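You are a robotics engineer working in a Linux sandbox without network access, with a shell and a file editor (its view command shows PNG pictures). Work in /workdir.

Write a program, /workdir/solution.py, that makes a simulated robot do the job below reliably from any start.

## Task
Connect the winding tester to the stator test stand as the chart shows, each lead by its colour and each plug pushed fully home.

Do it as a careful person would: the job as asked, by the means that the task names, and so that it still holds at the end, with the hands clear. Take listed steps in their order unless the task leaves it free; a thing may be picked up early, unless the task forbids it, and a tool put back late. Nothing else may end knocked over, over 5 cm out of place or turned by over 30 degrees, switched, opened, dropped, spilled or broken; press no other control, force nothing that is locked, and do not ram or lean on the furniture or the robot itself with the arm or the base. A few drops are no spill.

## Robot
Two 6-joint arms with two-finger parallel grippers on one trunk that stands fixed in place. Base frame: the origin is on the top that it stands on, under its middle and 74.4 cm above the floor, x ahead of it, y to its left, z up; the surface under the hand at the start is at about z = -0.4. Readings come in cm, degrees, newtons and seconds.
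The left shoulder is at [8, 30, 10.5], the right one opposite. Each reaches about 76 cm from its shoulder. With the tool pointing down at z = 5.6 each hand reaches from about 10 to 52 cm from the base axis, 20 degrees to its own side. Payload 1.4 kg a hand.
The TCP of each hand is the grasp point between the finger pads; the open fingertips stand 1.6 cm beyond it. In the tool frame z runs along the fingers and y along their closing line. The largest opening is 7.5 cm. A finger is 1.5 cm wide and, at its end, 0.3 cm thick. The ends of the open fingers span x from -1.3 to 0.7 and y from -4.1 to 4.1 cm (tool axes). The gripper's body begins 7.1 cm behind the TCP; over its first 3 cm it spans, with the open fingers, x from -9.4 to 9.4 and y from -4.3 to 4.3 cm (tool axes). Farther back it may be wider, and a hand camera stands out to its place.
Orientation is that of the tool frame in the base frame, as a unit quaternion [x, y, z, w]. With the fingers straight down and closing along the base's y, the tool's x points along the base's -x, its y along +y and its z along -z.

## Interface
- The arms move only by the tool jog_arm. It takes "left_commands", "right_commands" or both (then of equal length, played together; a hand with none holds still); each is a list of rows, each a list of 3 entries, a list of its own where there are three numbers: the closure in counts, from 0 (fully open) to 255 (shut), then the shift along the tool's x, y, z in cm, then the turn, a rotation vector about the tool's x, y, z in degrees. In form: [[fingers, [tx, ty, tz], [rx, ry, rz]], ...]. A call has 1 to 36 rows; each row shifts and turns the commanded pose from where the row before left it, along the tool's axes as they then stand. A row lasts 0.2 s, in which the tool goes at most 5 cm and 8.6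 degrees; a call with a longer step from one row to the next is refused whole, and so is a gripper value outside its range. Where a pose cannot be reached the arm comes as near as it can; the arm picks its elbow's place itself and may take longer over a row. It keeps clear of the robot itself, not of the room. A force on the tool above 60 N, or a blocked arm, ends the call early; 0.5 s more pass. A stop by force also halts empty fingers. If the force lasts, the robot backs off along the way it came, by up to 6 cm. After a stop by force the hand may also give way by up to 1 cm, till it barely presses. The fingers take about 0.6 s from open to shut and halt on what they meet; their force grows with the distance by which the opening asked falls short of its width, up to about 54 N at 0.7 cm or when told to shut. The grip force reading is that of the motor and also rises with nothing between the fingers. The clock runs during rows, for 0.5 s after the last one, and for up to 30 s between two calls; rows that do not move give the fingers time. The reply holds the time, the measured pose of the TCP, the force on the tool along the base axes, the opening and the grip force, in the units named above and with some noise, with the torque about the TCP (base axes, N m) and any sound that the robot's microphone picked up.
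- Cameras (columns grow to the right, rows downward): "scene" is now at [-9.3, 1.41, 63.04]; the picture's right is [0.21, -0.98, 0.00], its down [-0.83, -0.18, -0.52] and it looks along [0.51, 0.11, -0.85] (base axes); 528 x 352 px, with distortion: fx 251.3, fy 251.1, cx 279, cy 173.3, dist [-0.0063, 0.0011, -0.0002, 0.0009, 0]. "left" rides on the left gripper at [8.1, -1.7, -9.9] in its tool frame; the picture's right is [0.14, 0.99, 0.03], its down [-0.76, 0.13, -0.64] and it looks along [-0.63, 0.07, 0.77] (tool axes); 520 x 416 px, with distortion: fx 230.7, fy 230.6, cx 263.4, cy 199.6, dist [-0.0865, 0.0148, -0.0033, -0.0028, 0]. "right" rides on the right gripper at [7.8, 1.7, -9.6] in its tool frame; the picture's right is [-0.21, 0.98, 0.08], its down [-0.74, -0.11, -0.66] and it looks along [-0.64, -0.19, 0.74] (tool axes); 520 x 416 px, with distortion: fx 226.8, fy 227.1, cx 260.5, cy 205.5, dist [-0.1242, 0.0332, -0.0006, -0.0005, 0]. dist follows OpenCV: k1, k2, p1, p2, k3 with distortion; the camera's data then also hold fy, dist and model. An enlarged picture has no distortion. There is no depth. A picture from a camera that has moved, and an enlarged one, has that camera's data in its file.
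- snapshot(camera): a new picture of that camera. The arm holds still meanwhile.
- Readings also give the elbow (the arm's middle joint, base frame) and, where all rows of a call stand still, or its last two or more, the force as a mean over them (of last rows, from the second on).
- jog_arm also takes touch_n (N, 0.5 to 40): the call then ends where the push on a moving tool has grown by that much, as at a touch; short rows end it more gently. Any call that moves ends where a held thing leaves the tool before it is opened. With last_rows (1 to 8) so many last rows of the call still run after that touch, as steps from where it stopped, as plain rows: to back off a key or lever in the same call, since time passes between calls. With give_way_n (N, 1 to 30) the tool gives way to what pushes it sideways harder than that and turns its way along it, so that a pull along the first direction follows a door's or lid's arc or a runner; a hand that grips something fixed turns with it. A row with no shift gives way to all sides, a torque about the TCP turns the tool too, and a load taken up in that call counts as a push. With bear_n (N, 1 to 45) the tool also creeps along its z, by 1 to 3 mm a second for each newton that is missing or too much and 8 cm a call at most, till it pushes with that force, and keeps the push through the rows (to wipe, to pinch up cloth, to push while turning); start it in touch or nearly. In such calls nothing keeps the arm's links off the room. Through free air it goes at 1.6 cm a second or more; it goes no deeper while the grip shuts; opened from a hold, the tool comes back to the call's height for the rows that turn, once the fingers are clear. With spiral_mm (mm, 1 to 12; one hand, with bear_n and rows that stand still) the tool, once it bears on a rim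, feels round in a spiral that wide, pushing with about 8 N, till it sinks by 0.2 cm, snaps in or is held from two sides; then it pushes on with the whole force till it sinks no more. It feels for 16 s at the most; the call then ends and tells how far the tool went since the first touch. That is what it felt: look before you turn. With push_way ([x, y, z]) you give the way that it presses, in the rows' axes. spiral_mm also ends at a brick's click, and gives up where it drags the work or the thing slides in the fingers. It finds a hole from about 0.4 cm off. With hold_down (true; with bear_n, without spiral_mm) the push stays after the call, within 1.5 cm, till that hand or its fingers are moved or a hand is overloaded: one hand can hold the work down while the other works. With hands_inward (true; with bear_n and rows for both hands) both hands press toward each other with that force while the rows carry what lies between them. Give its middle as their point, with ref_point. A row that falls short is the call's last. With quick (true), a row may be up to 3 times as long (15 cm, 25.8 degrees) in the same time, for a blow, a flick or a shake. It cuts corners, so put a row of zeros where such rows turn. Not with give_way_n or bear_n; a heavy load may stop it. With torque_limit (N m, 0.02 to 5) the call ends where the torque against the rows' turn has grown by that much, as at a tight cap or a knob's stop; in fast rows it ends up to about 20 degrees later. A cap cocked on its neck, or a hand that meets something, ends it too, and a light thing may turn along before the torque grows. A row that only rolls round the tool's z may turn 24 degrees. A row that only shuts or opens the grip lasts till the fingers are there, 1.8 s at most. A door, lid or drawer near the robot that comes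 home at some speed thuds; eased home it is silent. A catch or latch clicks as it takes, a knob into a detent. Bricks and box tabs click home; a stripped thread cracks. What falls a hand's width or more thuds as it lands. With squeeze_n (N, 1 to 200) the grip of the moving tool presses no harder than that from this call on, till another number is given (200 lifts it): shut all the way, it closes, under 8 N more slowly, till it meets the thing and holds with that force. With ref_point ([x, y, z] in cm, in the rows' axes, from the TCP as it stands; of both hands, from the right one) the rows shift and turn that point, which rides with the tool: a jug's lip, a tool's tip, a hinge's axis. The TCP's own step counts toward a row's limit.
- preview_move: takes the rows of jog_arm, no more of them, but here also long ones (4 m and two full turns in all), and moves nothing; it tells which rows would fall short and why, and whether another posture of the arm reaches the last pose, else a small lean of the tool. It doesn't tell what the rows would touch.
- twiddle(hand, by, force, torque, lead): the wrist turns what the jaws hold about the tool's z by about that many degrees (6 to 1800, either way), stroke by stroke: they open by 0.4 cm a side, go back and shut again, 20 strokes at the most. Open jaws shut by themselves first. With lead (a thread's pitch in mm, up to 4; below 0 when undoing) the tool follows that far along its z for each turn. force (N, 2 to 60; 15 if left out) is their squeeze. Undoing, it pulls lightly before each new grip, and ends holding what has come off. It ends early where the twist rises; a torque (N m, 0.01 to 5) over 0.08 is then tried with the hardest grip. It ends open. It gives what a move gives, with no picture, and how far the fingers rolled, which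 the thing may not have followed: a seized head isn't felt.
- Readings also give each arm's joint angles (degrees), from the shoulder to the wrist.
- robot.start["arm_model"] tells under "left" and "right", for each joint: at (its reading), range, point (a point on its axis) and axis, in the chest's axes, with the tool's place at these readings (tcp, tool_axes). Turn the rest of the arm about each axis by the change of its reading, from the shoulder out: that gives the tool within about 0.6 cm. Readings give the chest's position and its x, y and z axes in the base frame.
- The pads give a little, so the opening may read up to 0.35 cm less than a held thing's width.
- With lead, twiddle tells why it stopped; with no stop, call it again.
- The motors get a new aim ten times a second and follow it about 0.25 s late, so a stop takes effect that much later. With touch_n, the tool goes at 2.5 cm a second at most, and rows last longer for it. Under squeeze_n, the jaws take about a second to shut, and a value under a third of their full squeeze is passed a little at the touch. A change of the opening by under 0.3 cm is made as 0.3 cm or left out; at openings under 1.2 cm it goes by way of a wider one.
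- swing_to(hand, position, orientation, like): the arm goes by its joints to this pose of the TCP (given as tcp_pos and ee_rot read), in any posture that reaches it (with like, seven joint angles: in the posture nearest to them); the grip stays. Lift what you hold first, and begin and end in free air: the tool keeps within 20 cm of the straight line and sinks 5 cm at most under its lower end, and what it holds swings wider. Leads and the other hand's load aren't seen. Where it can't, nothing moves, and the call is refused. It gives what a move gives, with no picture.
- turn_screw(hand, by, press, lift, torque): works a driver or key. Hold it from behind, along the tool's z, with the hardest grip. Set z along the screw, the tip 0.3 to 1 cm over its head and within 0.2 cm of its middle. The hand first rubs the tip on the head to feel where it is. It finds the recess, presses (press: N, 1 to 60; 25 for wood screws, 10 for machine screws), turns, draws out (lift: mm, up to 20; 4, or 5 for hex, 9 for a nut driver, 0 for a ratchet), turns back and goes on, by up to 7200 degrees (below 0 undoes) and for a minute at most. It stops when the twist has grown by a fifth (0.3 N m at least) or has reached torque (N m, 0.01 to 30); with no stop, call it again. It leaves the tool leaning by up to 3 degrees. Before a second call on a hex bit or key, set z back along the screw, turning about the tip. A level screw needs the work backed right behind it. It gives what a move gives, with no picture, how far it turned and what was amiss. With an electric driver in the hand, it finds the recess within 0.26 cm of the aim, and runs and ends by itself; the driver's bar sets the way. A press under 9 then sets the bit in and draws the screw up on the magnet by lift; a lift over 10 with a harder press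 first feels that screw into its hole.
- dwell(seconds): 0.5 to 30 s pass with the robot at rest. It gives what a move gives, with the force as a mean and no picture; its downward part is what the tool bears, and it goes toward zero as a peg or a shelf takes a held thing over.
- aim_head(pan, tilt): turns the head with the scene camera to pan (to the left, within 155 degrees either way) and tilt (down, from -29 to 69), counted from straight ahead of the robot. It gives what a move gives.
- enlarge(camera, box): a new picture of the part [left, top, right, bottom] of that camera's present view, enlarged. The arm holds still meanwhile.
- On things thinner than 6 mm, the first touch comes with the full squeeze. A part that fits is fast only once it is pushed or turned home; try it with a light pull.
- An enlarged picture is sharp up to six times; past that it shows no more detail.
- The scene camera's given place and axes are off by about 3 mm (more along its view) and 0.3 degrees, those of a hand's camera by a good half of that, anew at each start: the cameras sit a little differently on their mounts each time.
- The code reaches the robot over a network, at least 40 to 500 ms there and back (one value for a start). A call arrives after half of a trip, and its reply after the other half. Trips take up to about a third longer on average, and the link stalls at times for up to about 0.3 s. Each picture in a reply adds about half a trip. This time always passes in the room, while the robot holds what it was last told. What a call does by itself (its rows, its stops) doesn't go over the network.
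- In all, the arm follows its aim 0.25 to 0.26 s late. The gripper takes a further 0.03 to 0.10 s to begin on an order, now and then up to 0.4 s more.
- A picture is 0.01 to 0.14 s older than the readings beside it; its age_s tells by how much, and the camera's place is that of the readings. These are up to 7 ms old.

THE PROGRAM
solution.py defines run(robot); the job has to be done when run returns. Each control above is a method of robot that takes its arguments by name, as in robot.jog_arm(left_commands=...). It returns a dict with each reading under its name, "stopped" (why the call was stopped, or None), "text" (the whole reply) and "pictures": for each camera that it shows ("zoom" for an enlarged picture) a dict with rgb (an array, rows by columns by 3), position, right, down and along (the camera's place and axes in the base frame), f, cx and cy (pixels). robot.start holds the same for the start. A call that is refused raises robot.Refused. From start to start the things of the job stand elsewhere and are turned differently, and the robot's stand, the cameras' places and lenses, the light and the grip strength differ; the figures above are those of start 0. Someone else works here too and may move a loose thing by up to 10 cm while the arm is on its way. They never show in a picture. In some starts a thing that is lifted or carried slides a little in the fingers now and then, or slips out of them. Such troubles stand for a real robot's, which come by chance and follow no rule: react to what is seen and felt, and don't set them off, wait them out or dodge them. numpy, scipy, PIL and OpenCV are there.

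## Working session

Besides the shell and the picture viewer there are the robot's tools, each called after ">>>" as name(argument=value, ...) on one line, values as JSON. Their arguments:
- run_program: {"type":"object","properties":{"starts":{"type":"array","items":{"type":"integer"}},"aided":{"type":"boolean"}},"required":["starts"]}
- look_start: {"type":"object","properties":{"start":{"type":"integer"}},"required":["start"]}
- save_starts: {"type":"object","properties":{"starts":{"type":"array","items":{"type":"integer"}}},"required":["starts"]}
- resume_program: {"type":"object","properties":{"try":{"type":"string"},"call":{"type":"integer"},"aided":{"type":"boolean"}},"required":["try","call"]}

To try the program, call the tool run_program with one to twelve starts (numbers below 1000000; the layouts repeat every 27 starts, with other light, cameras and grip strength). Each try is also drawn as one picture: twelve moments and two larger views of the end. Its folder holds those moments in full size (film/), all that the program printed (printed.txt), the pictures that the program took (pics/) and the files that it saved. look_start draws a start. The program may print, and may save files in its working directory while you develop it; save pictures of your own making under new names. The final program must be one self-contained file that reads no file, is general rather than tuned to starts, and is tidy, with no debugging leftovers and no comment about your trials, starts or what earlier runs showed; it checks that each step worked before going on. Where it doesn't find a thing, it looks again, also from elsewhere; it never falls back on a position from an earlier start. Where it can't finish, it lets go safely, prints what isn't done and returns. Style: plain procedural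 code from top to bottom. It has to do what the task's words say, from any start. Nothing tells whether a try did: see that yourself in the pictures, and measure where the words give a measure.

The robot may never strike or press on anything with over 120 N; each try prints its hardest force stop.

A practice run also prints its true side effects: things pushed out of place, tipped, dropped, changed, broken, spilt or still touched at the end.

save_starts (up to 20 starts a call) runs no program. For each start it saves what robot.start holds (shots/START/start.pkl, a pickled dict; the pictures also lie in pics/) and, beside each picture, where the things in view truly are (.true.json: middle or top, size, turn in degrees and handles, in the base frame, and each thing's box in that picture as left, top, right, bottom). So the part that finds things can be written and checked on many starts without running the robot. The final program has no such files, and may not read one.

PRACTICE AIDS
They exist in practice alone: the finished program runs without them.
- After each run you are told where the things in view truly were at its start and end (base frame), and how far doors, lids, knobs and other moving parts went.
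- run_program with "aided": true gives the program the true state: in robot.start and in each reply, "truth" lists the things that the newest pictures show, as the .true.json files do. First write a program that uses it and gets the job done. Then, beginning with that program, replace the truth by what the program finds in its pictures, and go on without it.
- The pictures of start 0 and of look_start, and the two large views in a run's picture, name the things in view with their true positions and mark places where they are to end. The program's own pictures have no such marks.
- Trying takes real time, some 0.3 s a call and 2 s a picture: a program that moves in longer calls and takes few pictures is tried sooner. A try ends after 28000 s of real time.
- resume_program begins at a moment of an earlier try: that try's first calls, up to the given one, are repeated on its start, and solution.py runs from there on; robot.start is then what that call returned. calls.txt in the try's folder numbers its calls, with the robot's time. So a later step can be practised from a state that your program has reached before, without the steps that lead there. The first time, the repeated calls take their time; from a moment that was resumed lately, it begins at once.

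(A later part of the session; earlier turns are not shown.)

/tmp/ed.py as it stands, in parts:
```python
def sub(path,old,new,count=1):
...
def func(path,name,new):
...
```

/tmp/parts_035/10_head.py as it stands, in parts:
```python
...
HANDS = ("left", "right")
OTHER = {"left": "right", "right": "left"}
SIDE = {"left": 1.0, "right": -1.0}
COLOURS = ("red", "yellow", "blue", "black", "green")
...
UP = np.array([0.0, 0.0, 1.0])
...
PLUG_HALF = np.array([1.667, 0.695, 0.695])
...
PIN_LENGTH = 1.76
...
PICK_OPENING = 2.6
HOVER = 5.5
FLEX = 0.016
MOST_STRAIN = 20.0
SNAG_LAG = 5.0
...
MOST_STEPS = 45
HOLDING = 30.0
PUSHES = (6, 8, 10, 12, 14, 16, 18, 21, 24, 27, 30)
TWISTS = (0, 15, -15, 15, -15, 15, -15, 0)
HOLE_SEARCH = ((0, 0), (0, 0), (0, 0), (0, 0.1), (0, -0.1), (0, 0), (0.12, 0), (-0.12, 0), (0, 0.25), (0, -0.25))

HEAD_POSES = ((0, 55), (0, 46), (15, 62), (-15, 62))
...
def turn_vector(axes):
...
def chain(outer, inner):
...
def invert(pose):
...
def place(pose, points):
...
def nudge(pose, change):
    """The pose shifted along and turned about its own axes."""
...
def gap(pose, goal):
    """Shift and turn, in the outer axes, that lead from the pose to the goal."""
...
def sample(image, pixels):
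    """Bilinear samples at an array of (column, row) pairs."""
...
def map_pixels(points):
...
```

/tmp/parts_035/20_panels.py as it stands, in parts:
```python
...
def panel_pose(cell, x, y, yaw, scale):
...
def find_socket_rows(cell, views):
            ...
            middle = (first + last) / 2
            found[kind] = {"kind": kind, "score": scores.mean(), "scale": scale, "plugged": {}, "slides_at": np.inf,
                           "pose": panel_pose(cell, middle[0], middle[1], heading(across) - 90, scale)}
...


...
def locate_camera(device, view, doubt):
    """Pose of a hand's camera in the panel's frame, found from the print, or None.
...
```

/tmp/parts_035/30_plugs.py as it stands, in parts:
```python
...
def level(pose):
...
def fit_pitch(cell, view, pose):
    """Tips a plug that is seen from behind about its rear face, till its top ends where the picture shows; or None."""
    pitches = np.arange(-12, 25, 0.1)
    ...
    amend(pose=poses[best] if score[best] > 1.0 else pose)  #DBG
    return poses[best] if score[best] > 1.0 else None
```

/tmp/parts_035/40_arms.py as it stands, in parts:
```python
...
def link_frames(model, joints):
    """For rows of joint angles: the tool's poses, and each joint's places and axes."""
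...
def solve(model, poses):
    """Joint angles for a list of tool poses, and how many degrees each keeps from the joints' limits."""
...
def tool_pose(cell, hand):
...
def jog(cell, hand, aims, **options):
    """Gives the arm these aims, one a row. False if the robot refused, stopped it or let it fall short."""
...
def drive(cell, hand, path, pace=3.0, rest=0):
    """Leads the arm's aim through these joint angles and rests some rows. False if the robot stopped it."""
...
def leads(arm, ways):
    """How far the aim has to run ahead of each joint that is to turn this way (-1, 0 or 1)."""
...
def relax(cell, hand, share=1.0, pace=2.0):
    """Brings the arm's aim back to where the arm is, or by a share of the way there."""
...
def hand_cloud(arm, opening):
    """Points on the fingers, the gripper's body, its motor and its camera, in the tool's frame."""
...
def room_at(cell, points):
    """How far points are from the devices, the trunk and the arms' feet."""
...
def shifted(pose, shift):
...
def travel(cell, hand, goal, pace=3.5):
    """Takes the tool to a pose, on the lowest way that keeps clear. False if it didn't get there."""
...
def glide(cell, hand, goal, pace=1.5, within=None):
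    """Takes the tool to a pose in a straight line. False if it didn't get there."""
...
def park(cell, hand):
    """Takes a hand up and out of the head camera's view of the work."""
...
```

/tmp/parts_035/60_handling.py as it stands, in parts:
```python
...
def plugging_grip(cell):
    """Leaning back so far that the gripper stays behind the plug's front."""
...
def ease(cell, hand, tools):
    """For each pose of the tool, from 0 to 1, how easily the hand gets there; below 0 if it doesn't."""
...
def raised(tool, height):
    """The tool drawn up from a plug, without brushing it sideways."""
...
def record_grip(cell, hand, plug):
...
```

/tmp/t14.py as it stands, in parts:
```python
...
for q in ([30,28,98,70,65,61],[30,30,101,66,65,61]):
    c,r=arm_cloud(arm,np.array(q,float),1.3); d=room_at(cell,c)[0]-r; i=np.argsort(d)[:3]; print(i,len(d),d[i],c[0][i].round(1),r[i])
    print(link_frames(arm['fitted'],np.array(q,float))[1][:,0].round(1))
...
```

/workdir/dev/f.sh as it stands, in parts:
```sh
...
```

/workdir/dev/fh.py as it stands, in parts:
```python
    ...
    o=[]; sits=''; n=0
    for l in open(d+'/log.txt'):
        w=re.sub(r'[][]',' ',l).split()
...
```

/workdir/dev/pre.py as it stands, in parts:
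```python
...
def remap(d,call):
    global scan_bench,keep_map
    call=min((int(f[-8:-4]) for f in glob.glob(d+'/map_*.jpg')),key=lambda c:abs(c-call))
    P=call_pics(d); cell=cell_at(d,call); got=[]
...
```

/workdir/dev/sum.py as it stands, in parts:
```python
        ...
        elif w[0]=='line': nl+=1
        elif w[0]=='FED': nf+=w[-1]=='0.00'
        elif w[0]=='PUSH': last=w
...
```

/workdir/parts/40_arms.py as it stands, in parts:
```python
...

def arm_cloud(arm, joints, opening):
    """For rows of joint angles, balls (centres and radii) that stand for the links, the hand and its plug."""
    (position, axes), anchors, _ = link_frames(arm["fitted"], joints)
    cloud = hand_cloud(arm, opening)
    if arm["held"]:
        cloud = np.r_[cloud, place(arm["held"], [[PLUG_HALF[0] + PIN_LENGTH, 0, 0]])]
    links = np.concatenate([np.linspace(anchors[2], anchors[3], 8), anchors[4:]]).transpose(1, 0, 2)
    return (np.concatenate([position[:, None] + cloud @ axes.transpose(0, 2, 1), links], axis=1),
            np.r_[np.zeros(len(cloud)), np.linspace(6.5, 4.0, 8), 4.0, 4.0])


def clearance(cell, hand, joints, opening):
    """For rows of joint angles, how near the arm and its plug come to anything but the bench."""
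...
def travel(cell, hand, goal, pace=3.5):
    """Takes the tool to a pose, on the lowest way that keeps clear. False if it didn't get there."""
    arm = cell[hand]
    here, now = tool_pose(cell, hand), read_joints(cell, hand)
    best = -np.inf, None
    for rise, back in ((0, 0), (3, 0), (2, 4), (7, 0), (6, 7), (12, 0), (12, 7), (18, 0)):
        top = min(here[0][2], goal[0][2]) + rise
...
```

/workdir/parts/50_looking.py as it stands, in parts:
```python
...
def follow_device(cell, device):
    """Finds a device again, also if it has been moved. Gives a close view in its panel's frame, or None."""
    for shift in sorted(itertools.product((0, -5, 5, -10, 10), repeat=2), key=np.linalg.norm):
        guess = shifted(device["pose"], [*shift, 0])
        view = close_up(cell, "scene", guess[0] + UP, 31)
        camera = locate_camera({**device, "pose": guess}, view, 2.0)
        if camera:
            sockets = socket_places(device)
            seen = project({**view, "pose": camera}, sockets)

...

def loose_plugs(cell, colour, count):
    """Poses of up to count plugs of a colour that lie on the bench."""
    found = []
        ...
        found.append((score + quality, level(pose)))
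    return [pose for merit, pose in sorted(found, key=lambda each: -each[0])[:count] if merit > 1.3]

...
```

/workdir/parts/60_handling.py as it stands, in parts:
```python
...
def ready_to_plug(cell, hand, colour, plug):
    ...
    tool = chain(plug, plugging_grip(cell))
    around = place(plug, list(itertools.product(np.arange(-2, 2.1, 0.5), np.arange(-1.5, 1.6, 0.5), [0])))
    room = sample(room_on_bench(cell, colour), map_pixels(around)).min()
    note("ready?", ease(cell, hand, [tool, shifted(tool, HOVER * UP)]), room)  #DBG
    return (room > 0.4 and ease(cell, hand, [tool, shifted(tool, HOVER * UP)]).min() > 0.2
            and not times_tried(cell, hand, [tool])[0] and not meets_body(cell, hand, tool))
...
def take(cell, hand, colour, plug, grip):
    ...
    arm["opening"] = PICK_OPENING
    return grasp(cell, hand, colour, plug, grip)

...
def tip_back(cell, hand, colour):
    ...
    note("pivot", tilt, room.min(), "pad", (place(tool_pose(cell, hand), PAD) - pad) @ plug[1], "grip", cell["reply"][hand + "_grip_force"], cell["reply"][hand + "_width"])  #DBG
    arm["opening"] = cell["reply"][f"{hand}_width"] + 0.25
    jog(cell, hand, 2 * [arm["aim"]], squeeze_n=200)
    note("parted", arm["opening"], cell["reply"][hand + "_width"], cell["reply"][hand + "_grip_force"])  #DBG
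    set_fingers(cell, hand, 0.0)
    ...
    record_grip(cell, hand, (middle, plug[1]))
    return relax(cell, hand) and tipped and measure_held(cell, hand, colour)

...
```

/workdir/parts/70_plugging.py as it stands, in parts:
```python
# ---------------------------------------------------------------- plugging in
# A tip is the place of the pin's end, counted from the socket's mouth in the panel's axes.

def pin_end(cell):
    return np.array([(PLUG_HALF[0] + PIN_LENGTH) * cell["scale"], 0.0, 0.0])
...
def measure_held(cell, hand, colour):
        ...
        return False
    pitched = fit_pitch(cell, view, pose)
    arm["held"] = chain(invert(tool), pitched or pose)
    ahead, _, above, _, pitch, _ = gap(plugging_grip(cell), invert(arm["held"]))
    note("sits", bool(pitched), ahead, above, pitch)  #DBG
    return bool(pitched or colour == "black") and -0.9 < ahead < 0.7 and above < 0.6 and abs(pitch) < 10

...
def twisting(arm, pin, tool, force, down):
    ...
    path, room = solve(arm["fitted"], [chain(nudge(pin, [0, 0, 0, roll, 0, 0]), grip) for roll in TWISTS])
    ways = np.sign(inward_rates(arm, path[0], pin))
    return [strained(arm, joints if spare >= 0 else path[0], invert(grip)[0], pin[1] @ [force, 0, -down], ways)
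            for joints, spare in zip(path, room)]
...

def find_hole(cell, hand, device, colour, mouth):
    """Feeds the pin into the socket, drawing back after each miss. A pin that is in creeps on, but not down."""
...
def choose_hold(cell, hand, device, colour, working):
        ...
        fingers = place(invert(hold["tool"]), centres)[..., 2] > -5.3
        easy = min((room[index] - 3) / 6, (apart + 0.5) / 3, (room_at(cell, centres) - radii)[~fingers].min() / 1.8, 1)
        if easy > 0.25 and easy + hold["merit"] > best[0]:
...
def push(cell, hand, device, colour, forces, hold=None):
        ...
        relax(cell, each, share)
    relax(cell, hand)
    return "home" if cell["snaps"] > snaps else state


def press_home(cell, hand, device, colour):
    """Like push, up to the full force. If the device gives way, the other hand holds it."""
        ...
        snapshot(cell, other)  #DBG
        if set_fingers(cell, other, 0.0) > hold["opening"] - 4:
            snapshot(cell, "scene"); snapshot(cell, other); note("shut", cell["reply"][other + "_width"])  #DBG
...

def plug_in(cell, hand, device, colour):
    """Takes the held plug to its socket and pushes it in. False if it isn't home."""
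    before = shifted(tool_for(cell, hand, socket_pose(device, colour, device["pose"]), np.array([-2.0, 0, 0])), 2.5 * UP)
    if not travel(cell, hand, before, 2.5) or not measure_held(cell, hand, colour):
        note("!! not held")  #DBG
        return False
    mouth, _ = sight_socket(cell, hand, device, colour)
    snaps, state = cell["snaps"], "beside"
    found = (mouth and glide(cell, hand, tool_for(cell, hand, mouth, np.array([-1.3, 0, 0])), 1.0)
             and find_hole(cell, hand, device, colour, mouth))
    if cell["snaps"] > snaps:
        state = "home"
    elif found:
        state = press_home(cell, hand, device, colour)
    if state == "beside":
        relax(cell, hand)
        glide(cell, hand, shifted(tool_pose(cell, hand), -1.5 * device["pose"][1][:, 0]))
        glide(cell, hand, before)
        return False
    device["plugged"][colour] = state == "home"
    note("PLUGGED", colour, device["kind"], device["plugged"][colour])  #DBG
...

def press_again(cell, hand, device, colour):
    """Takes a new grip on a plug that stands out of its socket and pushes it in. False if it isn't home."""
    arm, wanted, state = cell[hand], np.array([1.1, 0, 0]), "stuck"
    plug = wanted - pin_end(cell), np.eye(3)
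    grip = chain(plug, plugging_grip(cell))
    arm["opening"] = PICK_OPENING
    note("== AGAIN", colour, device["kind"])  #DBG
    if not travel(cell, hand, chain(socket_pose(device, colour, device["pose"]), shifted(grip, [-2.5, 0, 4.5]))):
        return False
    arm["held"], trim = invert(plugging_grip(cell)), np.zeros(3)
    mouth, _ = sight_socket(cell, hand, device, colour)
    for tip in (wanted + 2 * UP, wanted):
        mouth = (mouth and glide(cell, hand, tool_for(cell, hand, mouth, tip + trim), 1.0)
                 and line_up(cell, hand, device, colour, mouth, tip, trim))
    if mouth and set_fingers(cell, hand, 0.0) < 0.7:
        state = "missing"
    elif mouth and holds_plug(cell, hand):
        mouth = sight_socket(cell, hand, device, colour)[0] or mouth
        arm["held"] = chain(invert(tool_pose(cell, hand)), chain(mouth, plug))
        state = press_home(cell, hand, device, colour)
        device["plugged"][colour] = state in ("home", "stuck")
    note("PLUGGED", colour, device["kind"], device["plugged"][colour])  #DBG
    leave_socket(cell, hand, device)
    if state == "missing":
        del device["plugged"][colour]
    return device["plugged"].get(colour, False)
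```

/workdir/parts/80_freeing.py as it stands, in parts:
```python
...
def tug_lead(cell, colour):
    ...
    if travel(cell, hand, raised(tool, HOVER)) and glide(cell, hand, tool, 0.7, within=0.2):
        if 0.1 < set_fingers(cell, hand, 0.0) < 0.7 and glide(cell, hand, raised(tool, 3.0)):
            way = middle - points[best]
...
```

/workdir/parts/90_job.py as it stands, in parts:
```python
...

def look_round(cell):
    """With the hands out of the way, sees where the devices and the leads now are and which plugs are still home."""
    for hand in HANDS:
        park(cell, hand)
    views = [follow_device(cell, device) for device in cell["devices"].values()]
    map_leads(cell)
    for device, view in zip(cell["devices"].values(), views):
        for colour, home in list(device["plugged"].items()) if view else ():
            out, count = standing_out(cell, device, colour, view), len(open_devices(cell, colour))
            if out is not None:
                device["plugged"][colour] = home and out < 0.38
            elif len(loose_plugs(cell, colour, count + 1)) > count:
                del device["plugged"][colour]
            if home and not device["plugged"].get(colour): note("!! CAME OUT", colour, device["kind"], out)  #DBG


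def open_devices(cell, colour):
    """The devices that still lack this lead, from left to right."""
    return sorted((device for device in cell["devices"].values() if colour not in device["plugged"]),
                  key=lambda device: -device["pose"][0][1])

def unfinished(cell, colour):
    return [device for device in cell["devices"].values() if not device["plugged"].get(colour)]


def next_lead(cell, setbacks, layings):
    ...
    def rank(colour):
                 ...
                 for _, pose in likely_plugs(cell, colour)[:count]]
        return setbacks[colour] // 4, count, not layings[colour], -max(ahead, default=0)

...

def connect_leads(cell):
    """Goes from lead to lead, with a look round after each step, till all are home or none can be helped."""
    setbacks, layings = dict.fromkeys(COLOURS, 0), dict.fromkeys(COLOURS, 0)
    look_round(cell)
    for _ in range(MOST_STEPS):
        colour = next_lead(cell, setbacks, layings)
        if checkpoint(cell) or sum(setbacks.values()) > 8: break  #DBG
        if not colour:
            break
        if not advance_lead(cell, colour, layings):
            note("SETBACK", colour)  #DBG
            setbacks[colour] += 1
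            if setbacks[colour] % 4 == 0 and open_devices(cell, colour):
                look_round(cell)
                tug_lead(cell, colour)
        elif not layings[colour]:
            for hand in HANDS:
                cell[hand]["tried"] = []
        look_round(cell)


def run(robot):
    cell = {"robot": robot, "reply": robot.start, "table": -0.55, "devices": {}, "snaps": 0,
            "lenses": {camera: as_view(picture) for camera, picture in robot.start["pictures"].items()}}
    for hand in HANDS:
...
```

```bash
cd /workdir; cat > /tmp/e36.py <<'EOF'
exec(open('/workdir/dev/ed.py').read())
sub('10_head.py','FLEX = 0.016\n','FLEX = 0.03\n')
sub('10_head.py','''PUSHES = (6, 8, 10, 12, 14, 16, 18, 21, 24, 27, 30)
''','''GENTLE_SQUEEZE = 6.0
FULL_SQUEEZE = 200.0
FIRST_PUSH = 5.0
ENTERING_PUSH = 9.0
FIRM_PUSH = 17.0
HARD_PUSH = 27.0
''')
sub('10_head.py','''HOLE_SEARCH = ((0, 0), (0, 0), (0, 0), (0, 0.1), (0, -0.1), (0, 0), (0.12, 0), (-0.12, 0), (0, 0.25), (0, -0.25))
''','''HOLE_SEARCH = ((0, 0), (0, 0), (0.1, -0.05), (0, 0.14), (0, -0.13), (-0.1, 0), (0, 0.3), (0, -0.27), (0, 0.45), (0, 0.6))
''')
func('40_arms.py','set_fingers','''
def set_fingers(cell, hand, opening, squeeze=FULL_SQUEEZE):
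    """Opens or shuts the fingers and tells the width that they come to."""
    cell[hand]["opening"] = opening
    jog(cell, hand, 4 * [cell[hand]["aim"]], squeeze_n=squeeze)
    return cell["reply"][f"{hand}_width"]
''')
func('40_arms.py','arm_cloud','''
def arm_cloud(arm, joints, opening):
    """For rows of joint angles, balls (centres and radii) that stand for the links, the hand and its plug."""
    (position, axes), anchors, hinges = link_frames(arm["fitted"], joints)
    cloud = hand_cloud(arm, opening)
    if arm["held"]:
        cloud = np.r_[cloud, place(arm["held"], [[PLUG_HALF[0] + PIN_LENGTH, 0, 0]])]
    wrist_motor = anchors[4] + 2.8 * hinges[4] * np.sign((anchors[4] - anchors[5])[0] @ hinges[4, 0])
    links = np.concatenate([np.linspace(anchors[2], anchors[3], 8), anchors[4:], [wrist_motor]]).transpose(1, 0, 2)
    return (np.concatenate([position[:, None] + cloud @ axes.transpose(0, 2, 1), links], axis=1),
            np.r_[np.zeros(len(cloud)), np.linspace(6.5, 4.0, 8), 4.0, 4.0, 4.0])
''')
sub('40_arms.py','''    """Takes the tool to a pose, on the lowest way that keeps clear. False if it didn't get there."""''',
'''    """Takes the tool to a pose, on the lowest way that keeps clear. False if it didn't get there.

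    A held plug goes over the cables, so that its pin doesn't scoop one up."""''')
sub('40_arms.py','''    for rise, back in ((0, 0), (3, 0), (2, 4), (7, 0), (6, 7), (12, 0), (12, 7), (18, 0)):''',
'''    for rise, back in ((4 if arm["held"] else 0, 0), (3, 0), (2, 4), (7, 0), (6, 7), (12, 0), (12, 7), (18, 0), (0, 0)):''')

func('60_handling.py','grasp','''
def shut_on_plug(cell, hand):
    """Shuts the fingers gently, then fully if they find a plug square between them and nothing else."""
    set_fingers(cell, hand, 0.0, GENTLE_SQUEEZE)
    note("gentle", cell["reply"][hand + "_width"] - 2 * PLUG_HALF[1] * cell["scale"], cell["reply"][hand + "_grip_force"])  #DBG
    return holds_plug(cell, hand, square=True) and set_fingers(cell, hand, 0.0) > 0


def room_round(cell, colour, plug):
    """How far other leads keep from a lying plug and the places of the fingers beside it."""
    around = place(plug, list(itertools.product(np.arange(-2, 2.1, 0.5), np.arange(-1.5, 1.6, 0.5), [0])))
    return sample(room_on_bench(cell, colour), map_pixels(around)).min()


def grasp(cell, hand, colour, guess, grip):
    """From close by, brings the fingers round a plug and shuts them. Tells where it lies, or None if they missed it.

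    Fingers that stay too wide may have caught a cable beside the plug, so they try again higher up."""
    arm = cell[hand]
    plug = sight_plug(cell, hand, colour, guess, 0.8) or guess
    for rise in (0, 0.25, 0.45):
        tools = [raised(chain(pose, grip), rise) for pose in (plug, (plug[0], guess[1]))]
        arm.update(held=None, opening=PICK_OPENING)
        if not glide(cell, hand, tools[int(solve(arm["fitted"], tools)[1][0] < 3)], 0.7, within=0.12):
            return None
        plug = sight_plug(cell, hand, colour, plug, 0.5) or plug
        record_grip(cell, hand, plug)
        if shut_on_plug(cell, hand):
            return plug
        if cell["reply"][f"{hand}_width"] < 2 * PLUG_HALF[1] * cell["scale"]:
            break
        note("!! wide", round(cell["reply"][hand + "_width"] - 2 * PLUG_HALF[1] * cell["scale"], 2), round(float(room_round(cell, colour, plug)), 1))  #DBG
        if rise and holds_plug(cell, hand) and room_round(cell, colour, plug) > 0.1:
            return plug
        set_fingers(cell, hand, PICK_OPENING)
    note("TAKE FAILED", cell["reply"][hand + "_width"])  #DBG
    snapshot(cell, hand)  #DBG
    arm["held"] = None
    return None
''')
sub('60_handling.py','''    around = place(plug, list(itertools.product(np.arange(-2, 2.1, 0.5), np.arange(-1.5, 1.6, 0.5), [0])))
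    room = sample(room_on_bench(cell, colour), map_pixels(around)).min()
    note("ready?", ease(cell, hand, [tool, shifted(tool, HOVER * UP)]), room)  #DBG
    return (room > 0.4 and''','''    note("ready?", ease(cell, hand, [tool, shifted(tool, HOVER * UP)]), room_round(cell, colour, plug))  #DBG
    return (room_round(cell, colour, plug) > 0.4 and''')
sub('60_handling.py','''    arm["opening"] = PICK_OPENING
    return grasp(''','''    return grasp(''')
sub('60_handling.py','''    arm["opening"] = cell["reply"][f"{hand}_width"] + 0.25
    jog(cell, hand, 2 * [arm["aim"]], squeeze_n=200)
''','''    relax(cell, hand)
    set_fingers(cell, hand, cell["reply"][f"{hand}_width"] + 0.25)
''')
sub('60_handling.py','return relax(cell, hand) and tipped and measure_held','return tipped and measure_held')

sub('70_plugging.py','''    pitched = fit_pitch(cell, view, pose)
    arm["held"] = chain(invert(tool), pitched or pose)
''','''    arm["held"] = chain(invert(tool), fit_pitch(cell, view, pose))
''')
sub('70_plugging.py','note("sits", bool(pitched), ahead','note("sits", True, ahead')
sub('70_plugging.py','return bool(pitched or colour == "black") and -0.9 < ahead < 0.7 and above < 0.6 and abs(pitch) < 10','return -1.35 < ahead < 1.0 and above < 0.72 and abs(pitch) < 10')
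sub('30_plugs.py','till its top ends where the picture shows; or None."""','till its top ends where the picture shows."""')
sub('30_plugs.py','return poses[best] if score[best] > 1.0 else None','return poses[best] if score[best] > 1.0 else pose')
sub('70_plugging.py','''    ways = np.sign(inward_rates(arm, path[0], pin))
''','')
sub('70_plugging.py','pin[1] @ [force, 0, -down], ways)','pin[1] @ [force, 0, -down])')
func('70_plugging.py','find_hole','')
func('70_plugging.py','push','''
def push(cell, hand, device, colour, most, hold=None):
    """Twists the plug on with the least force that keeps it going, and with less than slides the device.

    Tells whether it snaps "home", is "stuck", has "slipped" in the fingers or is "beside" the hole."""
    snaps, force, stalls, entered, state = cell["snaps"], FIRST_PUSH, 0, False, "slipped"
    mouth, tip = sight_socket(cell, hand, device, colour)
    if not mouth:
        return "unseen"
    first, deepest, origin, slid = tip, tip[0], invert(mouth), 0.0
    for _ in range(40):
        entered |= tip[0] > 0.75
        limit = min(most if entered else ENTERING_PUSH, device["bears"][bool(hold)])
        force = min(force, limit)
        if not ((not hold or bear(cell, OTHER[hand], device, hold, force - 2))
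                and shove(cell, hand, mouth, tip, force, entered * min(force, 12))):
            break
        was = mouth  #DBG
        mouth, tip = sight_socket(cell, hand, device, colour)
        if mouth: note("PUSH", colour, device["kind"], round(force), tip, gap(was, mouth)[[0, 1, 5]], turn_vector(mouth[1].T @ chain(tool_pose(cell, hand), cell[hand]["held"])[1]).round(1), "first", first)  #DBG
        if cell["snaps"] > snaps: note("SNAP", colour, device["kind"], f"{force:.0f}x{_ + 1}")  #DBG
        if (cell["snaps"] > snaps or not mouth or tip[0] > PIN_LENGTH + 0.8
                or np.linalg.norm((tip - first)[1:]) > (0.7 if entered else 0.35)):
            break
        gone = place(origin, mouth[0])[0] - FLEX * force
        if gone > slid + 0.25:
            note("!! slid", round(force), round(gone - slid, 1))  #DBG
            slid, device["bears"][bool(hold)] = gone, max(0.85 * force, FIRST_PUSH + 1)
        if tip[0] > deepest + 0.07:
            deepest, stalls = tip[0], 0
        else:
            stalls, force = stalls + (force >= limit), force + 2
        if stalls > (2 if entered else 0):
            state = "stuck"
            break
    for share, each in itertools.product((0.2, 0.25, 0.33, 0.5, 1) if hold else (), HANDS):
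        relax(cell, each, share)
    relax(cell, hand)
    if cell["snaps"] == snaps: note("!!" if entered else "miss", state, round(force), first)  #DBG
    return "home" if cell["snaps"] > snaps else state if entered else "beside"


def find_hole(cell, hand, device, colour):
    """Feeds the pin into the socket and pushes it on, drawing back after each miss. Tells how the last push ends."""
    snaps, trim = cell["snaps"], np.zeros(3)
    mouth, _ = sight_socket(cell, hand, device, colour)
    if not mouth or not glide(cell, hand, tool_for(cell, hand, mouth, np.array([-1.3, 0, 0])), 1.0):
        return "beside"
    for aside, up in HOLE_SEARCH:
        wanted = np.array([-0.85, SIDE[hand] * aside, up + 0.08])
        mouth = line_up(cell, hand, device, colour, mouth, wanted, trim)
        if not mouth:
            break
        inside = joints_for(cell, hand, mouth, wanted + trim + [1.3, 0, 0])
        drive(cell, hand, [inside + leads(cell[hand], inward_ways(cell, hand, mouth))], 0.25, rest=1)
        note("FED", colour, device["kind"], hand, wanted)  #DBG
        state = "home" if cell["snaps"] > snaps else push(cell, hand, device, colour, FIRM_PUSH)
        if state != "beside":
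            return state
    return "beside"
''')
func('70_plugging.py','press_home','''
def press_hard(cell, hand, device, colour):
    """Like push, up to the full force, while the other hand holds the device if it can."""
    other, state = OTHER[hand], "stuck"
    device["pose"] = level(sight_panel(cell, hand, device) or device["pose"])
    _, hold = choose_hold(cell, other, device, colour, tool_pose(cell, hand))
    if hold:
        cell[other]["opening"] = hold["opening"]
    if not hold or not travel(cell, other, shifted(hold["tool"], 3.5 * UP)):
        note("!! no hold")  #DBG
        return push(cell, hand, device, colour, HARD_PUSH)
    if glide(cell, other, hold["tool"], 0.7):
        note("touch", tool_pose(cell, other)[0] - hold["tool"][0], hold["way"])  #DBG
        if set_fingers(cell, other, 0.0) > hold["opening"] - 4:
            snapshot(cell, "scene"); note("shut", cell["reply"][other + "_width"])  #DBG
            state = push(cell, hand, device, colour, HARD_PUSH, hold)
        set_fingers(cell, other, hold["opening"])
    glide(cell, other, shifted(hold["tool"], 3.5 * UP))
    park(cell, other)
    return state
''')
func('70_plugging.py','plug_in','''
def plug_in(cell, hand, device, colour):
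    """Takes the held plug to its socket and pushes it in. False if it isn't home."""
    before = shifted(tool_for(cell, hand, socket_pose(device, colour, device["pose"]), np.array([-2.0, 0, 0])), 2.5 * UP)
    if not travel(cell, hand, before, 2.5) or not measure_held(cell, hand, colour):
        note("!! not held")  #DBG
        return False
    state = find_hole(cell, hand, device, colour)
    if state in ("beside", "unseen"):
        relax(cell, hand)
        glide(cell, hand, shifted(tool_pose(cell, hand), -1.5 * device["pose"][1][:, 0]))
        glide(cell, hand, before)
        return False
    if state == "stuck":
        state = press_hard(cell, hand, device, colour)
    device["plugged"][colour] = "home" if state == "home" else "short"
    note("PLUGGED", colour, device["kind"], state == "home")  #DBG
    leave_socket(cell, hand, device)
    return state == "home"
''')
func('70_plugging.py','press_again','''
def press_again(cell, hand, device, colour):
    """Takes a new grip on a plug that seems to stand out of its socket and pushes it in. False if it isn't home."""
    arm, wanted, state = cell[hand], np.array([1.2, 0, 0]), "unseen"
    plug = wanted - pin_end(cell), np.eye(3)
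    grip = chain(plug, plugging_grip(cell))
    arm["opening"] = PICK_OPENING
    note("== AGAIN", colour, device["kind"], device["plugged"][colour])  #DBG
    if not travel(cell, hand, chain(socket_pose(device, colour, device["pose"]), shifted(grip, [-2.5, 0, 4.5]))):
        return False
    arm["held"], trim = invert(plugging_grip(cell)), np.zeros(3)
    mouth, _ = sight_socket(cell, hand, device, colour)
    for tip in (wanted + 2 * UP, wanted):
        mouth = (mouth and glide(cell, hand, tool_for(cell, hand, mouth, tip + trim), 1.0)
                 and line_up(cell, hand, device, colour, mouth, tip, trim))
    if mouth and shut_on_plug(cell, hand):
        mouth = sight_socket(cell, hand, device, colour)[0] or mouth
        arm["held"] = chain(invert(tool_pose(cell, hand)), chain(mouth, plug))
        state = push(cell, hand, device, colour, FIRM_PUSH)
        if state == "stuck":
            state = press_hard(cell, hand, device, colour) if device["plugged"][colour] == "short" else "home"
    elif mouth and cell["reply"][f"{hand}_width"] < 0.7:
        del device["plugged"][colour]
    if state == "home":
        device["plugged"][colour] = "home" if device["plugged"][colour] == "short" else "proved"
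    note("PLUGGED", colour, device["kind"], state == "home")  #DBG
    leave_socket(cell, hand, device)
    return state == "home"
''')
sub('70_plugging.py','''# A tip is the place of the pin's end, counted from the socket's mouth in the panel's axes.
''','''# A tip is the place of the pin's end, counted from the socket's mouth in the panel's axes.
# A plug in a socket is "short" till it snaps "home". If it later looks loose it is "doubted", till a push has "proved" it.
''')
sub('20_panels.py','"slides_at": np.inf,','"bears": [np.inf, np.inf],')

func('90_job.py','look_round','''
def look_round(cell):
    """With the hands out of the way, sees where the devices and the leads now are. Gives a view of each panel."""
    for hand in HANDS:
        park(cell, hand)
    views = [follow_device(cell, device) for device in cell["devices"].values()]
    map_leads(cell)
    return views


def check_seats(cell):
    """Looks at the plugs that have snapped home and doubts those that no longer look it."""
    for device, view in zip(cell["devices"].values(), look_round(cell)):
        for colour, state in device["plugged"].items() if view else ():
            out = standing_out(cell, device, colour, view)
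            if state == "home" and (loose_plugs(cell, colour, 1, 1.55) if out is None else out > 0.4):
                note("!! DOUBT", colour, device["kind"], out)  #DBG
                device["plugged"][colour] = "doubted"
''')
func('90_job.py','unfinished','''
def unfinished(cell, colour):
    return [device for device in cell["devices"].values() if device["plugged"].get(colour) not in ("home", "proved")]
''')
sub('90_job.py','setbacks[colour] // 4,','setbacks[colour] // 3,')
func('90_job.py','connect_leads','''
def connect_leads(cell):
    """Goes from lead to lead, with a look round after each step, till all are home or none can be helped."""
    setbacks, layings = dict.fromkeys(COLOURS, 0), dict.fromkeys(COLOURS, 0)
    for _ in range(MOST_STEPS):
        look_round(cell)
        if not next_lead(cell, setbacks, layings):
            check_seats(cell)
        colour = next_lead(cell, setbacks, layings)
        if checkpoint(cell) or sum(setbacks.values()) > 13: break  #DBG
        if not colour:
            break
        if not advance_lead(cell, colour, layings):
            note("SETBACK", colour)  #DBG
            setbacks[colour] += 1
            if setbacks[colour] % 3 == 0 and open_devices(cell, colour):
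                look_round(cell)
                tug_lead(cell, colour)
        elif not layings[colour]:
            for hand in HANDS:
                cell[hand]["tried"] = []
    for hand in HANDS:
        park(cell, hand)
''')
sub('50_looking.py','def loose_plugs(cell, colour, count):\n    """Poses of up to count plugs of a colour that lie on the bench."""','def loose_plugs(cell, colour, count, least=1.3):\n    """Poses of up to count plugs of a colour that lie on the bench and show with more than the least merit."""')
sub('50_looking.py','[:count] if merit > 1.3]','[:count] if merit > least]')
sub('50_looking.py','''    for shift in sorted(itertools.product((0, -5, 5, -10, 10), repeat=2), key=np.linalg.norm):
        guess = shifted(device["pose"], [*shift, 0])
        view = close_up(cell, "scene", guess[0] + UP, 31)
        camera = locate_camera({**device, "pose": guess}, view, 2.0)
''','''    for shift in sorted(itertools.product((0, -5, 5, -10, 10), repeat=2), key=np.linalg.norm):
        guess = shifted(device["pose"], [*shift, 0])
        view = close_up(cell, "scene", guess[0] + UP, 31)
        cameras = (locate_camera({**device, "pose": nudge(guess, [0, 0, 0, 0, 0, yaw])}, view, 2.0)
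                   for yaw in (0, -12, 12, -24, 24))
        camera = next(filter(None, cameras), None)
''')
sub('80_freeing.py','0.1 < set_fingers(cell, hand, 0.0) < 0.7','0.1 < set_fingers(cell, hand, 0.0, GENTLE_SQUEEZE) < 0.7')
EOF
python3 /tmp/e36.py && python3 dev/build.py && sed -i "s/o=\[\]; VERB/o=[]; VERB/" /tmp/t8.py && python3 /tmp/t8.py | cut -c1-330; cat /tmp/t14.py
```

```text
[] 2083 lines
1 s0l 6 z15r23a2.6c4.3s18|s1r 6 z14r19a0.7c1.1s20|s2r 6 z14r28a1.6c1.3s20|s3r 6 z14r26a2.8c2.3s20|s4r P z13r37a0.8c0.9s15|t0l 6 z11r27a2.9c2.3s20|t2l 6 z11r19a2.4c2.6s20|t4r 6 z11r17a2.4c3.8s13 4.2s
2 s0l P z13r13a2.4c3.1s14|s1l P z11r8a1.3c3.7s12|s2l P z10r8a1.1c3.4s11|s3r P z12r18a0.9c1.6s14|s4r P z12r19a2.1c2.1s14|t0l 6 z11r11a4.0c1.8s20|t2l 6 z11r13a3.1c2.4s20|t4l 6 z11r21a2.0c1.7s18 3.3s
3 s0l P z14r10a1.8c1.5s14|s1r -|s2r 6 z15r17a0.9c1.6s20|s3r 6 z15r17a2.4c1.6s20|s4r P z13r32a1.1c0.6s14|t0l 6 z12r22a3.3c3.1s19|t2l 6 z12r22a2.5c4.1s14|t4r 6 z12r10a2.6c3.9s14 3.7s
4 s0r -|s1r -|s2r 6 z15r6a0.4c1.6s20|s3r P z13r34a0.6c0.7s15|s4r P z13r35a1.9c1.6s15|t0l 6 z12r12a3.6c2.3s19|t2l 6 z12r21a2.7c3.9s17|t4r 6 z12r33a2.6c2.4s20 3.3s
5 s0l P z13r13a2.4c2.3s14|s1l P z12r8a1.7c3.7s11|s2r 6 z2r32a3.0c2.0s18|s3r P z11r18a1.4c1.2s15|s4r P z13r20a2.4c2.4s15|t0l 6 z12r34a2.2c1.8s20|t2l 6 z12r10a3.5c2.2s20|t4l 6 z12r17a2.5c4.0s20 1.3s
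7 s0l P z12r14a2.5c3.9s15|s1l P z13r6a0.3c1.8s13|s2r 6 z14r10a1.5c1.6s20|s3r P z11r13a0.8c1.3s12|s4r P z12r14a1.9c2.0s13|t0l 6 z11r21a2.5c2.0s20|t2l 6 z11r25a3.4c1.9s20|t4l 6 z11r35a2.1c2.4s20 4.0s
0 s0l P z13r8a2.1c1.6s12|s1l P z12r12a2.4c3.3s14|s2r P z11r22a0.3c0.6s14|s3r P z11r22a1.6c1.4s14|s4r P z12r24a2.3c2.4s14|t0l 6 z12r31a2.9c2.3s20|t2l 6 z12r41a2.8c2.3s20|t4l 6 z12r28a2.4c2.7s15 3.4s
6 s0l 6 z15r14a2.8c4.1s14|s1r 6 z14r44a0.9c1.0s20|s2r 6 z14r39a1.5c1.7s20|s3r P z12r37a0.5c0.9s15|s4r P z13r38a1.8c1.2s15|t0l 6 z12r32a3.2c3.1s19|t2l 6 z12r20a2.5c4.5s13|t4r 6 z12r22a2.5c3.9s14 4.0s
11 s0r 6 z2r60a1.2c0.5s20|s1r 6 z14r15a2.3c2.0s20|s2r P z10r37a0.4c0.5s14|s3r P z11r28a1.3c1.0s15|s4r P z12r40a2.9c1.9s14|t0l 6 z11r36a2.1c2.3s20|t2l 6 z11r40a2.6c5.4s20|t4l 6 z11r44a1.5c1.3s20 4.1s
exec(open('/workdir/dev/pre.py').read())
cell=pickle.load(open('runs/035_start30/cell_60.pkl','rb'))
image=cv2.imread('runs/035_start30/map_0052.jpg')[...,::-1].astype(np.float32)
middle = np.mean([device["pose"][0] for device in cell["devices"].values()], axis=0)
seen = np.abs(map_points(0) - middle)[..., 1] < CABLE_LENGTH
cell["maps"] = {colour: likeness(blur(image, 1.0), colour) * seen for colour in COLOURS}
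print(pinned_lead(cell) and pinned_lead(cell)[0])
print([(round(s,2),p[0].round()) for s,p in likely_plugs(cell,'blue')])
devices = list(cell["devices"].values()); device=cell['devices']['stand']
distances = [ndimage.distance_transform_edt(~silhouette(cell, d)) / MAP_RES for d in devices]; away=distances[[d is device for d in devices].index(True)]
depth = place(invert(device["pose"]), map_points(0))[..., 0]
shown = lead_patches(cell, 'blue') & (depth < 0.9 * DEVICE_DEPTH) & ((np.min(distances, axis=0) > 0.3) | (depth < 0.2))
pieces, n = ndimage.label(ndimage.binary_dilation(shown, iterations=6))
for p in range(1,n+1): print(p,map_points(0)[pieces==p].mean(0),away[shown&(pieces==p)].min(),away[pieces==p].max())
# forearm
cell=pickle.load(open(sorted(glob.glob('runs/035_start43/cell_47*.pkl'))[0],'rb')); arm=cell['left']
for q in ([30,28,98,70,65,61],[30,30,101,66,65,61]):
    c,r=arm_cloud(arm,np.array(q,float),1.3); d=room_at(cell,c)[0]-r; i=np.argsort(d)[:3]; print(i,len(d),d[i],c[0][i].round(1),r[i])
    print(link_frames(arm['fitted'],np.array(q,float))[1][:,0].round(1))
print(cell['devices']['tester']['pose'][0])
```

```bash
cd /workdir; cat > /tmp/t16.py <<'EOF'
exec(open('/workdir/dev/pre.py').read())
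VERB[0]=False
cell=pickle.load(open(sorted(glob.glob('runs/035_start43/cell_47*.pkl'))[0],'rb')); arm=cell['left']
for q in ([30,28,98,70,65,61],[30,30,101,66,65,61]):
    c,r=arm_cloud(arm,np.array(q,float),1.3); d=room_at(cell,c)[0]-r; i=np.argsort(d)[:3]; print(i,len(d),d[i])
seen=set()
for d in sorted(glob.glob('runs/0[23]*_start*'))[::-1]:
    s=int(d.split('start')[1]); M=sorted(glob.glob(d+'/map_*.jpg'))
    if s in seen or not M or not glob.glob(d+'/cell_*') or not 40<int(M[0][-8:-4])<90: continue
    try: cell,im=remap(d,0)
    except Exception as e: print(d,'err',repr(e)[:50]); continue
    seen.add(s); p=pinned_lead(cell); print(s,s%27,p and (p[0],p[1]['kind']),end=' | ')
EOF
python3 /tmp/t16.py
```

```text
[96 94 43] 97 [1.76 3.37 4.36]
[96 94 45] 97 [-0.36  1.66  4.55]
8 8 None | 43 16 None | 42 15 None | runs/035_start40 err FileNotFoundError(2, 'No such file or directory')
runs/035_start38 err FileNotFoundError(2, 'No such file or directory')
36 9 None | 34 7 None | 32 5 None | 30 3 ('blue', 'stand') | 29 2 None | 28 1 None | 27 0 None | 6 6 None | 9 9 None | 2 2 None | 12 12 None | 10 10 None | 7 7 None | 5 5 None | 4 4 ('green', 'tester') | 3 3 ('blue', 'stand') | 1 1 None | 11 11 None | 0 0 None | 23 23 None | 
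```

```bash
cd /workdir; cat > /tmp/t16.py <<'EOF'
exec(open('/workdir/dev/pre.py').read())
VERB[0]=False
for d in sorted(glob.glob('runs/0[23]*_start*'))[::-1]:
    s=int(d.split('start')[1]); M=sorted(glob.glob(d+'/map_*.jpg'))
    if s%27 not in (1,3,4) or not M or not glob.glob(d+'/cell_*') or not 40<int(M[0][-8:-4])<90: continue
    try: cell,im=remap(d,0)
    except Exception as e: print(d,'err',repr(e)[:50]); continue
    for k in ('tester','stand'):
        l=[l for l in open(d+'/log.txt') if 'panel '+k in l][0]; v=[float(x) for x in l.split('[')[2].split(']')[0].split()]
        cell['devices'][k]['pose']=panel_pose(cell,*v)
    p=pinned_lead(cell); print(d[5:],s%27,p and (p[0],p[1]['kind']),end=' | ')
EOF
python3 /tmp/t16.py
```

```text
035_start30 3 ('blue', 'stand') | 035_start28 1 ('green', 'tester') | 025_start4 4 ('green', 'tester') | 025_start3 3 ('blue', 'stand') | 025_start1 1 ('green', 'tester') | 024_start4 4 ('green', 'tester') | 024_start1 1 ('green', 'tester') | 023_start3 3 ('blue', 'stand') | 023_start1 1 ('green', 'tester') | 
```

```bash
cd /workdir; python3 - <<'EOF'
exec(open('/workdir/dev/ed.py').read())
sub('70_plugging.py','(room_at(cell, centres) - radii)[~fingers].min() / 1.8, 1)','((room_at(cell, centres) - radii)[~fingers].min() - 0.3) / 1.5, 1)')
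s=open('dev/sum.py').read()
s=s.replace("nf+=w[-1]=='0.00'","nf+=1").replace("if nf>2","if nf>1")
open('dev/sum.py','w').write(s)
EOF
python3 dev/build.py 'MAXR[0]=4'
```

```text
['MAXR[0]=4'] 2084 lines
```

>>> run_program(starts=[43,30])

```text
start 43: the program ran to its end; ended at 562 s after 337 calls; force stops 0; side effects: none; picture: runs/036_start43/film.png
truly, at the start (base frame, cm): red test lead middle [38.8, -13.5, -0.1]; red plug middle [38.9, 11.7, 0.2], turned -122.0 degrees; red plug middle [41.9, -39.1, 0.2], turned -30.0 degrees; yellow test lead middle [18.8, -5.7, -0.2]; yellow plug middle [16.6, 19.9, 0.2], turned -47.0 degrees; yellow plug middle [17.9, -31.1, 0.2], turned -149.0 degrees; blue test lead middle [31.7, -0.9, -0.2]; blue plug middle [23.2, 22.6, 0.2], turned -27.0 degrees; blue plug middle [34.4, -25.9, 0.2], turned -62.0 degrees; black test lead middle [23.7, -2.8, -0.1]; black plug middle [11.6, 18.6, 0.2], turned -168.0 degrees; black plug middle [27.7, -25.9, 0.2], turned -52.0 degrees; green test lead middle [39.1, -1.6, -0.2]; green plug middle [36.1, 24.0, 0.2], turned -175.0 degrees; green plug middle [42.1, -27.0, 0.2], turned -74.0 degrees; stator test stand middle [50.4, -20.4, 6.5], turned -73.0 degrees
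truly, at the end (base frame, cm): red test lead middle [33.4, -4.4, 0.8]; red plug middle [41.7, 15.5, 3.3], turned -72.0 degrees; red plug middle [42.0, -18.6, 3.3], turned -96.0 degrees; yellow test lead middle [18.8, -5.7, -0.2]; yellow plug middle [16.6, 20.0, 0.2], turned -44.0 degrees; yellow plug middle [17.9, -31.1, 0.2], turned -148.0 degrees; blue test lead middle [31.8, -0.9, -0.2]; blue plug middle [23.1, 22.7, 0.2], turned 12.0 degrees; blue plug middle [34.4, -26.0, 0.2], turned -58.0 degrees; black test lead middle [23.7, -2.7, -0.1]; black plug middle [11.4, 18.7, 0.2], turned -164.0 degrees; black plug middle [27.7, -26.0, 0.2], turned -53.0 degrees; green test lead middle [35.0, -8.9, 1.2]; green plug middle [43.8, -1.3, 3.3], turned -82.0 degrees; green plug middle [40.7, -14.5, 3.4], turned 101.0 degrees; phase separator middle [21.6, 49.5, 4.2], turned -84.0 degrees
Not done: the yellow lead is not home in the tester.
Not done: the yellow lead is not home in the stand.
Not done: the blue lead is not home in the tester.
Not done: the blue lead is not home in the stand.
Not done: the black lead is not home in the tester.
Not done: the black lead is not home in the stand.

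start 30: the program ran to its end; ended at 199 s after 199 calls; force stops 0; side effects: none; picture: runs/036_start30/film.png
truly, at the start (base frame, cm): red test lead middle [22.2, -11.5, 0.2]; red plug middle [30.1, 12.4, 0.6], turned 171.0 degrees; red plug middle [27.6, -33.9, 0.6], turned 180.0 degrees; yellow test lead middle [16.5, -14.5, 0.4]; yellow plug middle [11.5, 10.0, 0.6], turned 7.0 degrees; blue test lead middle [43.9, -17.8, 0.2]; blue plug middle [40.7, 8.2, 0.6], turned 134.0 degrees; blue plug middle [47.2, -43.8, 0.6], turned 89.0 degrees; black test lead middle [19.0, -3.0, 0.2]; black plug middle [20.0, 22.9, 0.6], turned 151.0 degrees; black plug middle [18.3, -28.4, 0.6], turned -154.0 degrees; green test lead middle [35.3, -5.0, 0.2]; green plug middle [39.3, 19.5, 0.6], turned 52.0 degrees; green plug middle [32.6, -30.1, 0.6], turned -40.0 degrees; stator test stand middle [48.1, -24.2, 7.3], turned -89.0 degrees; phase separator middle [27.6, 44.3, 4.5], turned -91.0 degrees
truly, at the end (base frame, cm): red test lead middle [22.2, -11.4, 0.2]; red plug middle [30.1, 12.4, 0.6], turned 172.0 degrees; red plug middle [27.5, -34.1, 0.6], turned -179.0 degrees; yellow test lead middle [16.5, -14.5, 0.4]; yellow plug middle [11.5, 10.0, 0.6], turned 7.0 degrees; yellow plug middle [18.3, -38.0, 0.6], turned -125.0 degrees; blue test lead middle [36.7, -24.0, 0.3]; blue plug middle [41.7, 0.5, 0.6], turned 15.0 degrees; blue plug middle [21.5, -42.3, 0.9], turned 158.0 degrees; black test lead middle [19.0, -3.0, 0.2]; black plug middle [20.0, 22.9, 0.6], turned 154.0 degrees; black plug middle [18.3, -28.4, 0.6], turned -157.0 degrees; green test lead middle [35.3, -5.0, 0.2]; green plug middle [39.3, 19.5, 0.6], turned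 52.0 degrees; green plug middle [32.6, -30.1, 0.6], turned -38.0 degrees; phase separator middle [27.6, 44.3, 4.5], turned -91.0 degrees
Not done: no lead is connected, because the tester and the test stand were not both found.
```

```bash
cd /workdir; python3 dev/sum.py 036; grep -hE "PUSH|gentle|parted" runs/036_start43/log.txt | sed -E 's/  +/ /g; s/\] \[[^]]*\] first.*/]/' | cut -c1-90 | head -22; dev/f.sh 036_start30 52 125 "drive|travel|candid|sight" | head -24
```

```text
## 30 [0/10 t:0.0,-0.0,-0 s:0.0,0.0,0] | 55 FREE blue right <72:braced True> <121:follow FAILED > END 199 197s
## 43 [4/10 t:0.0,0.0,-0 s:0.0,0.0,-0] | 62 red>s rrfw s9x8 | 144 red>t llfw s5x6 | 222 gre>s rrdi s5x4 | 279 gre>t rrdi s5x5 END 337 558s
[73 100s] gentle -0.00 7.00
[86 120s] parted 1.58 1.63 0.00
[115 159s] PUSH red stand 5 [ 1.52 -0.09 0.01] [ 0.08 -0.05 -0.09]
[117 166s] PUSH red stand 5 [ 1.66 -0.1 -0.28] [-0.1 -0. -0.06]
[119 172s] PUSH red stand 5 [ 1.74 -0.1 -0.34] [0.03 0.01 0.08]
[121 179s] PUSH red stand 5 [ 1.8 -0.1 -0.34] [-0. -0.01 0. ]
[123 186s] PUSH red stand 7 [ 1.86 -0.1 -0.33] [-0.02 -0.02 -0.04]
[125 192s] PUSH red stand 7 [ 1.93 -0.1 -0.31] [-0.01 0.01 -0.02]
[127 199s] PUSH red stand 9 [ 2.01 -0.09 -0.32] [ 0.03 -0.03 0.02]
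[129 205s] PUSH red stand 9 [ 2.14 -0.1 -0.31] [-0.02 0.03 0.07]
[154 244s] gentle 0.06 4.30
[169 267s] parted 1.58 1.63 0.10
[195 304s] PUSH red tester 5 [1.02 0.08 0.05] [ 0.01 -0.14 -0.09]
[197 311s] PUSH red tester 5 [1.2 0.05 0. ] [-0. 0.16 0.14]
[199 318s] PUSH red tester 5 [ 1.28 0.06 -0.02] [ 0.01 -0.02 -0.06]
[201 325s] PUSH red tester 5 [ 1.43 0.05 -0.22] [-0.01 0.01 -0. ]
[203 332s] PUSH red tester 5 [ 1.52 0.05 -0.22] [-0. -0. -0.01]
[205 339s] PUSH red tester 5 [ 1.62 0.05 -0.22] [-0.01 -0.01 0.1 ]
[233 382s] gentle -0.00 6.30
[258 417s] PUSH green stand 5 [0.94 0.06 0.1 ] [ 0.24 -0.06 -0.51]
[260 424s] PUSH green stand 5 [1.05 0.06 0.07] [-0.08 -0.01 -0.07]
[262 430s] PUSH green stand 5 [1.27 0.05 0.07] [-0.04 0.03 0.09]
[54] grip 1.23 right [[0 0 0 0.3]]
[55] == FREE blue right
[65] rel [-0.12 0.04 0.47] -0.04 [-0.7, 0.1, 1.8]
[66] gentle -0.04 7.00
[67] spot [ 22 -42 0.13] -90.00 2.64 1.00
[67] brace [ 2.37 35.71 23.15 45.76 45.05 49.78]
[72] !! braced True
[121] follow FAILED stand
```

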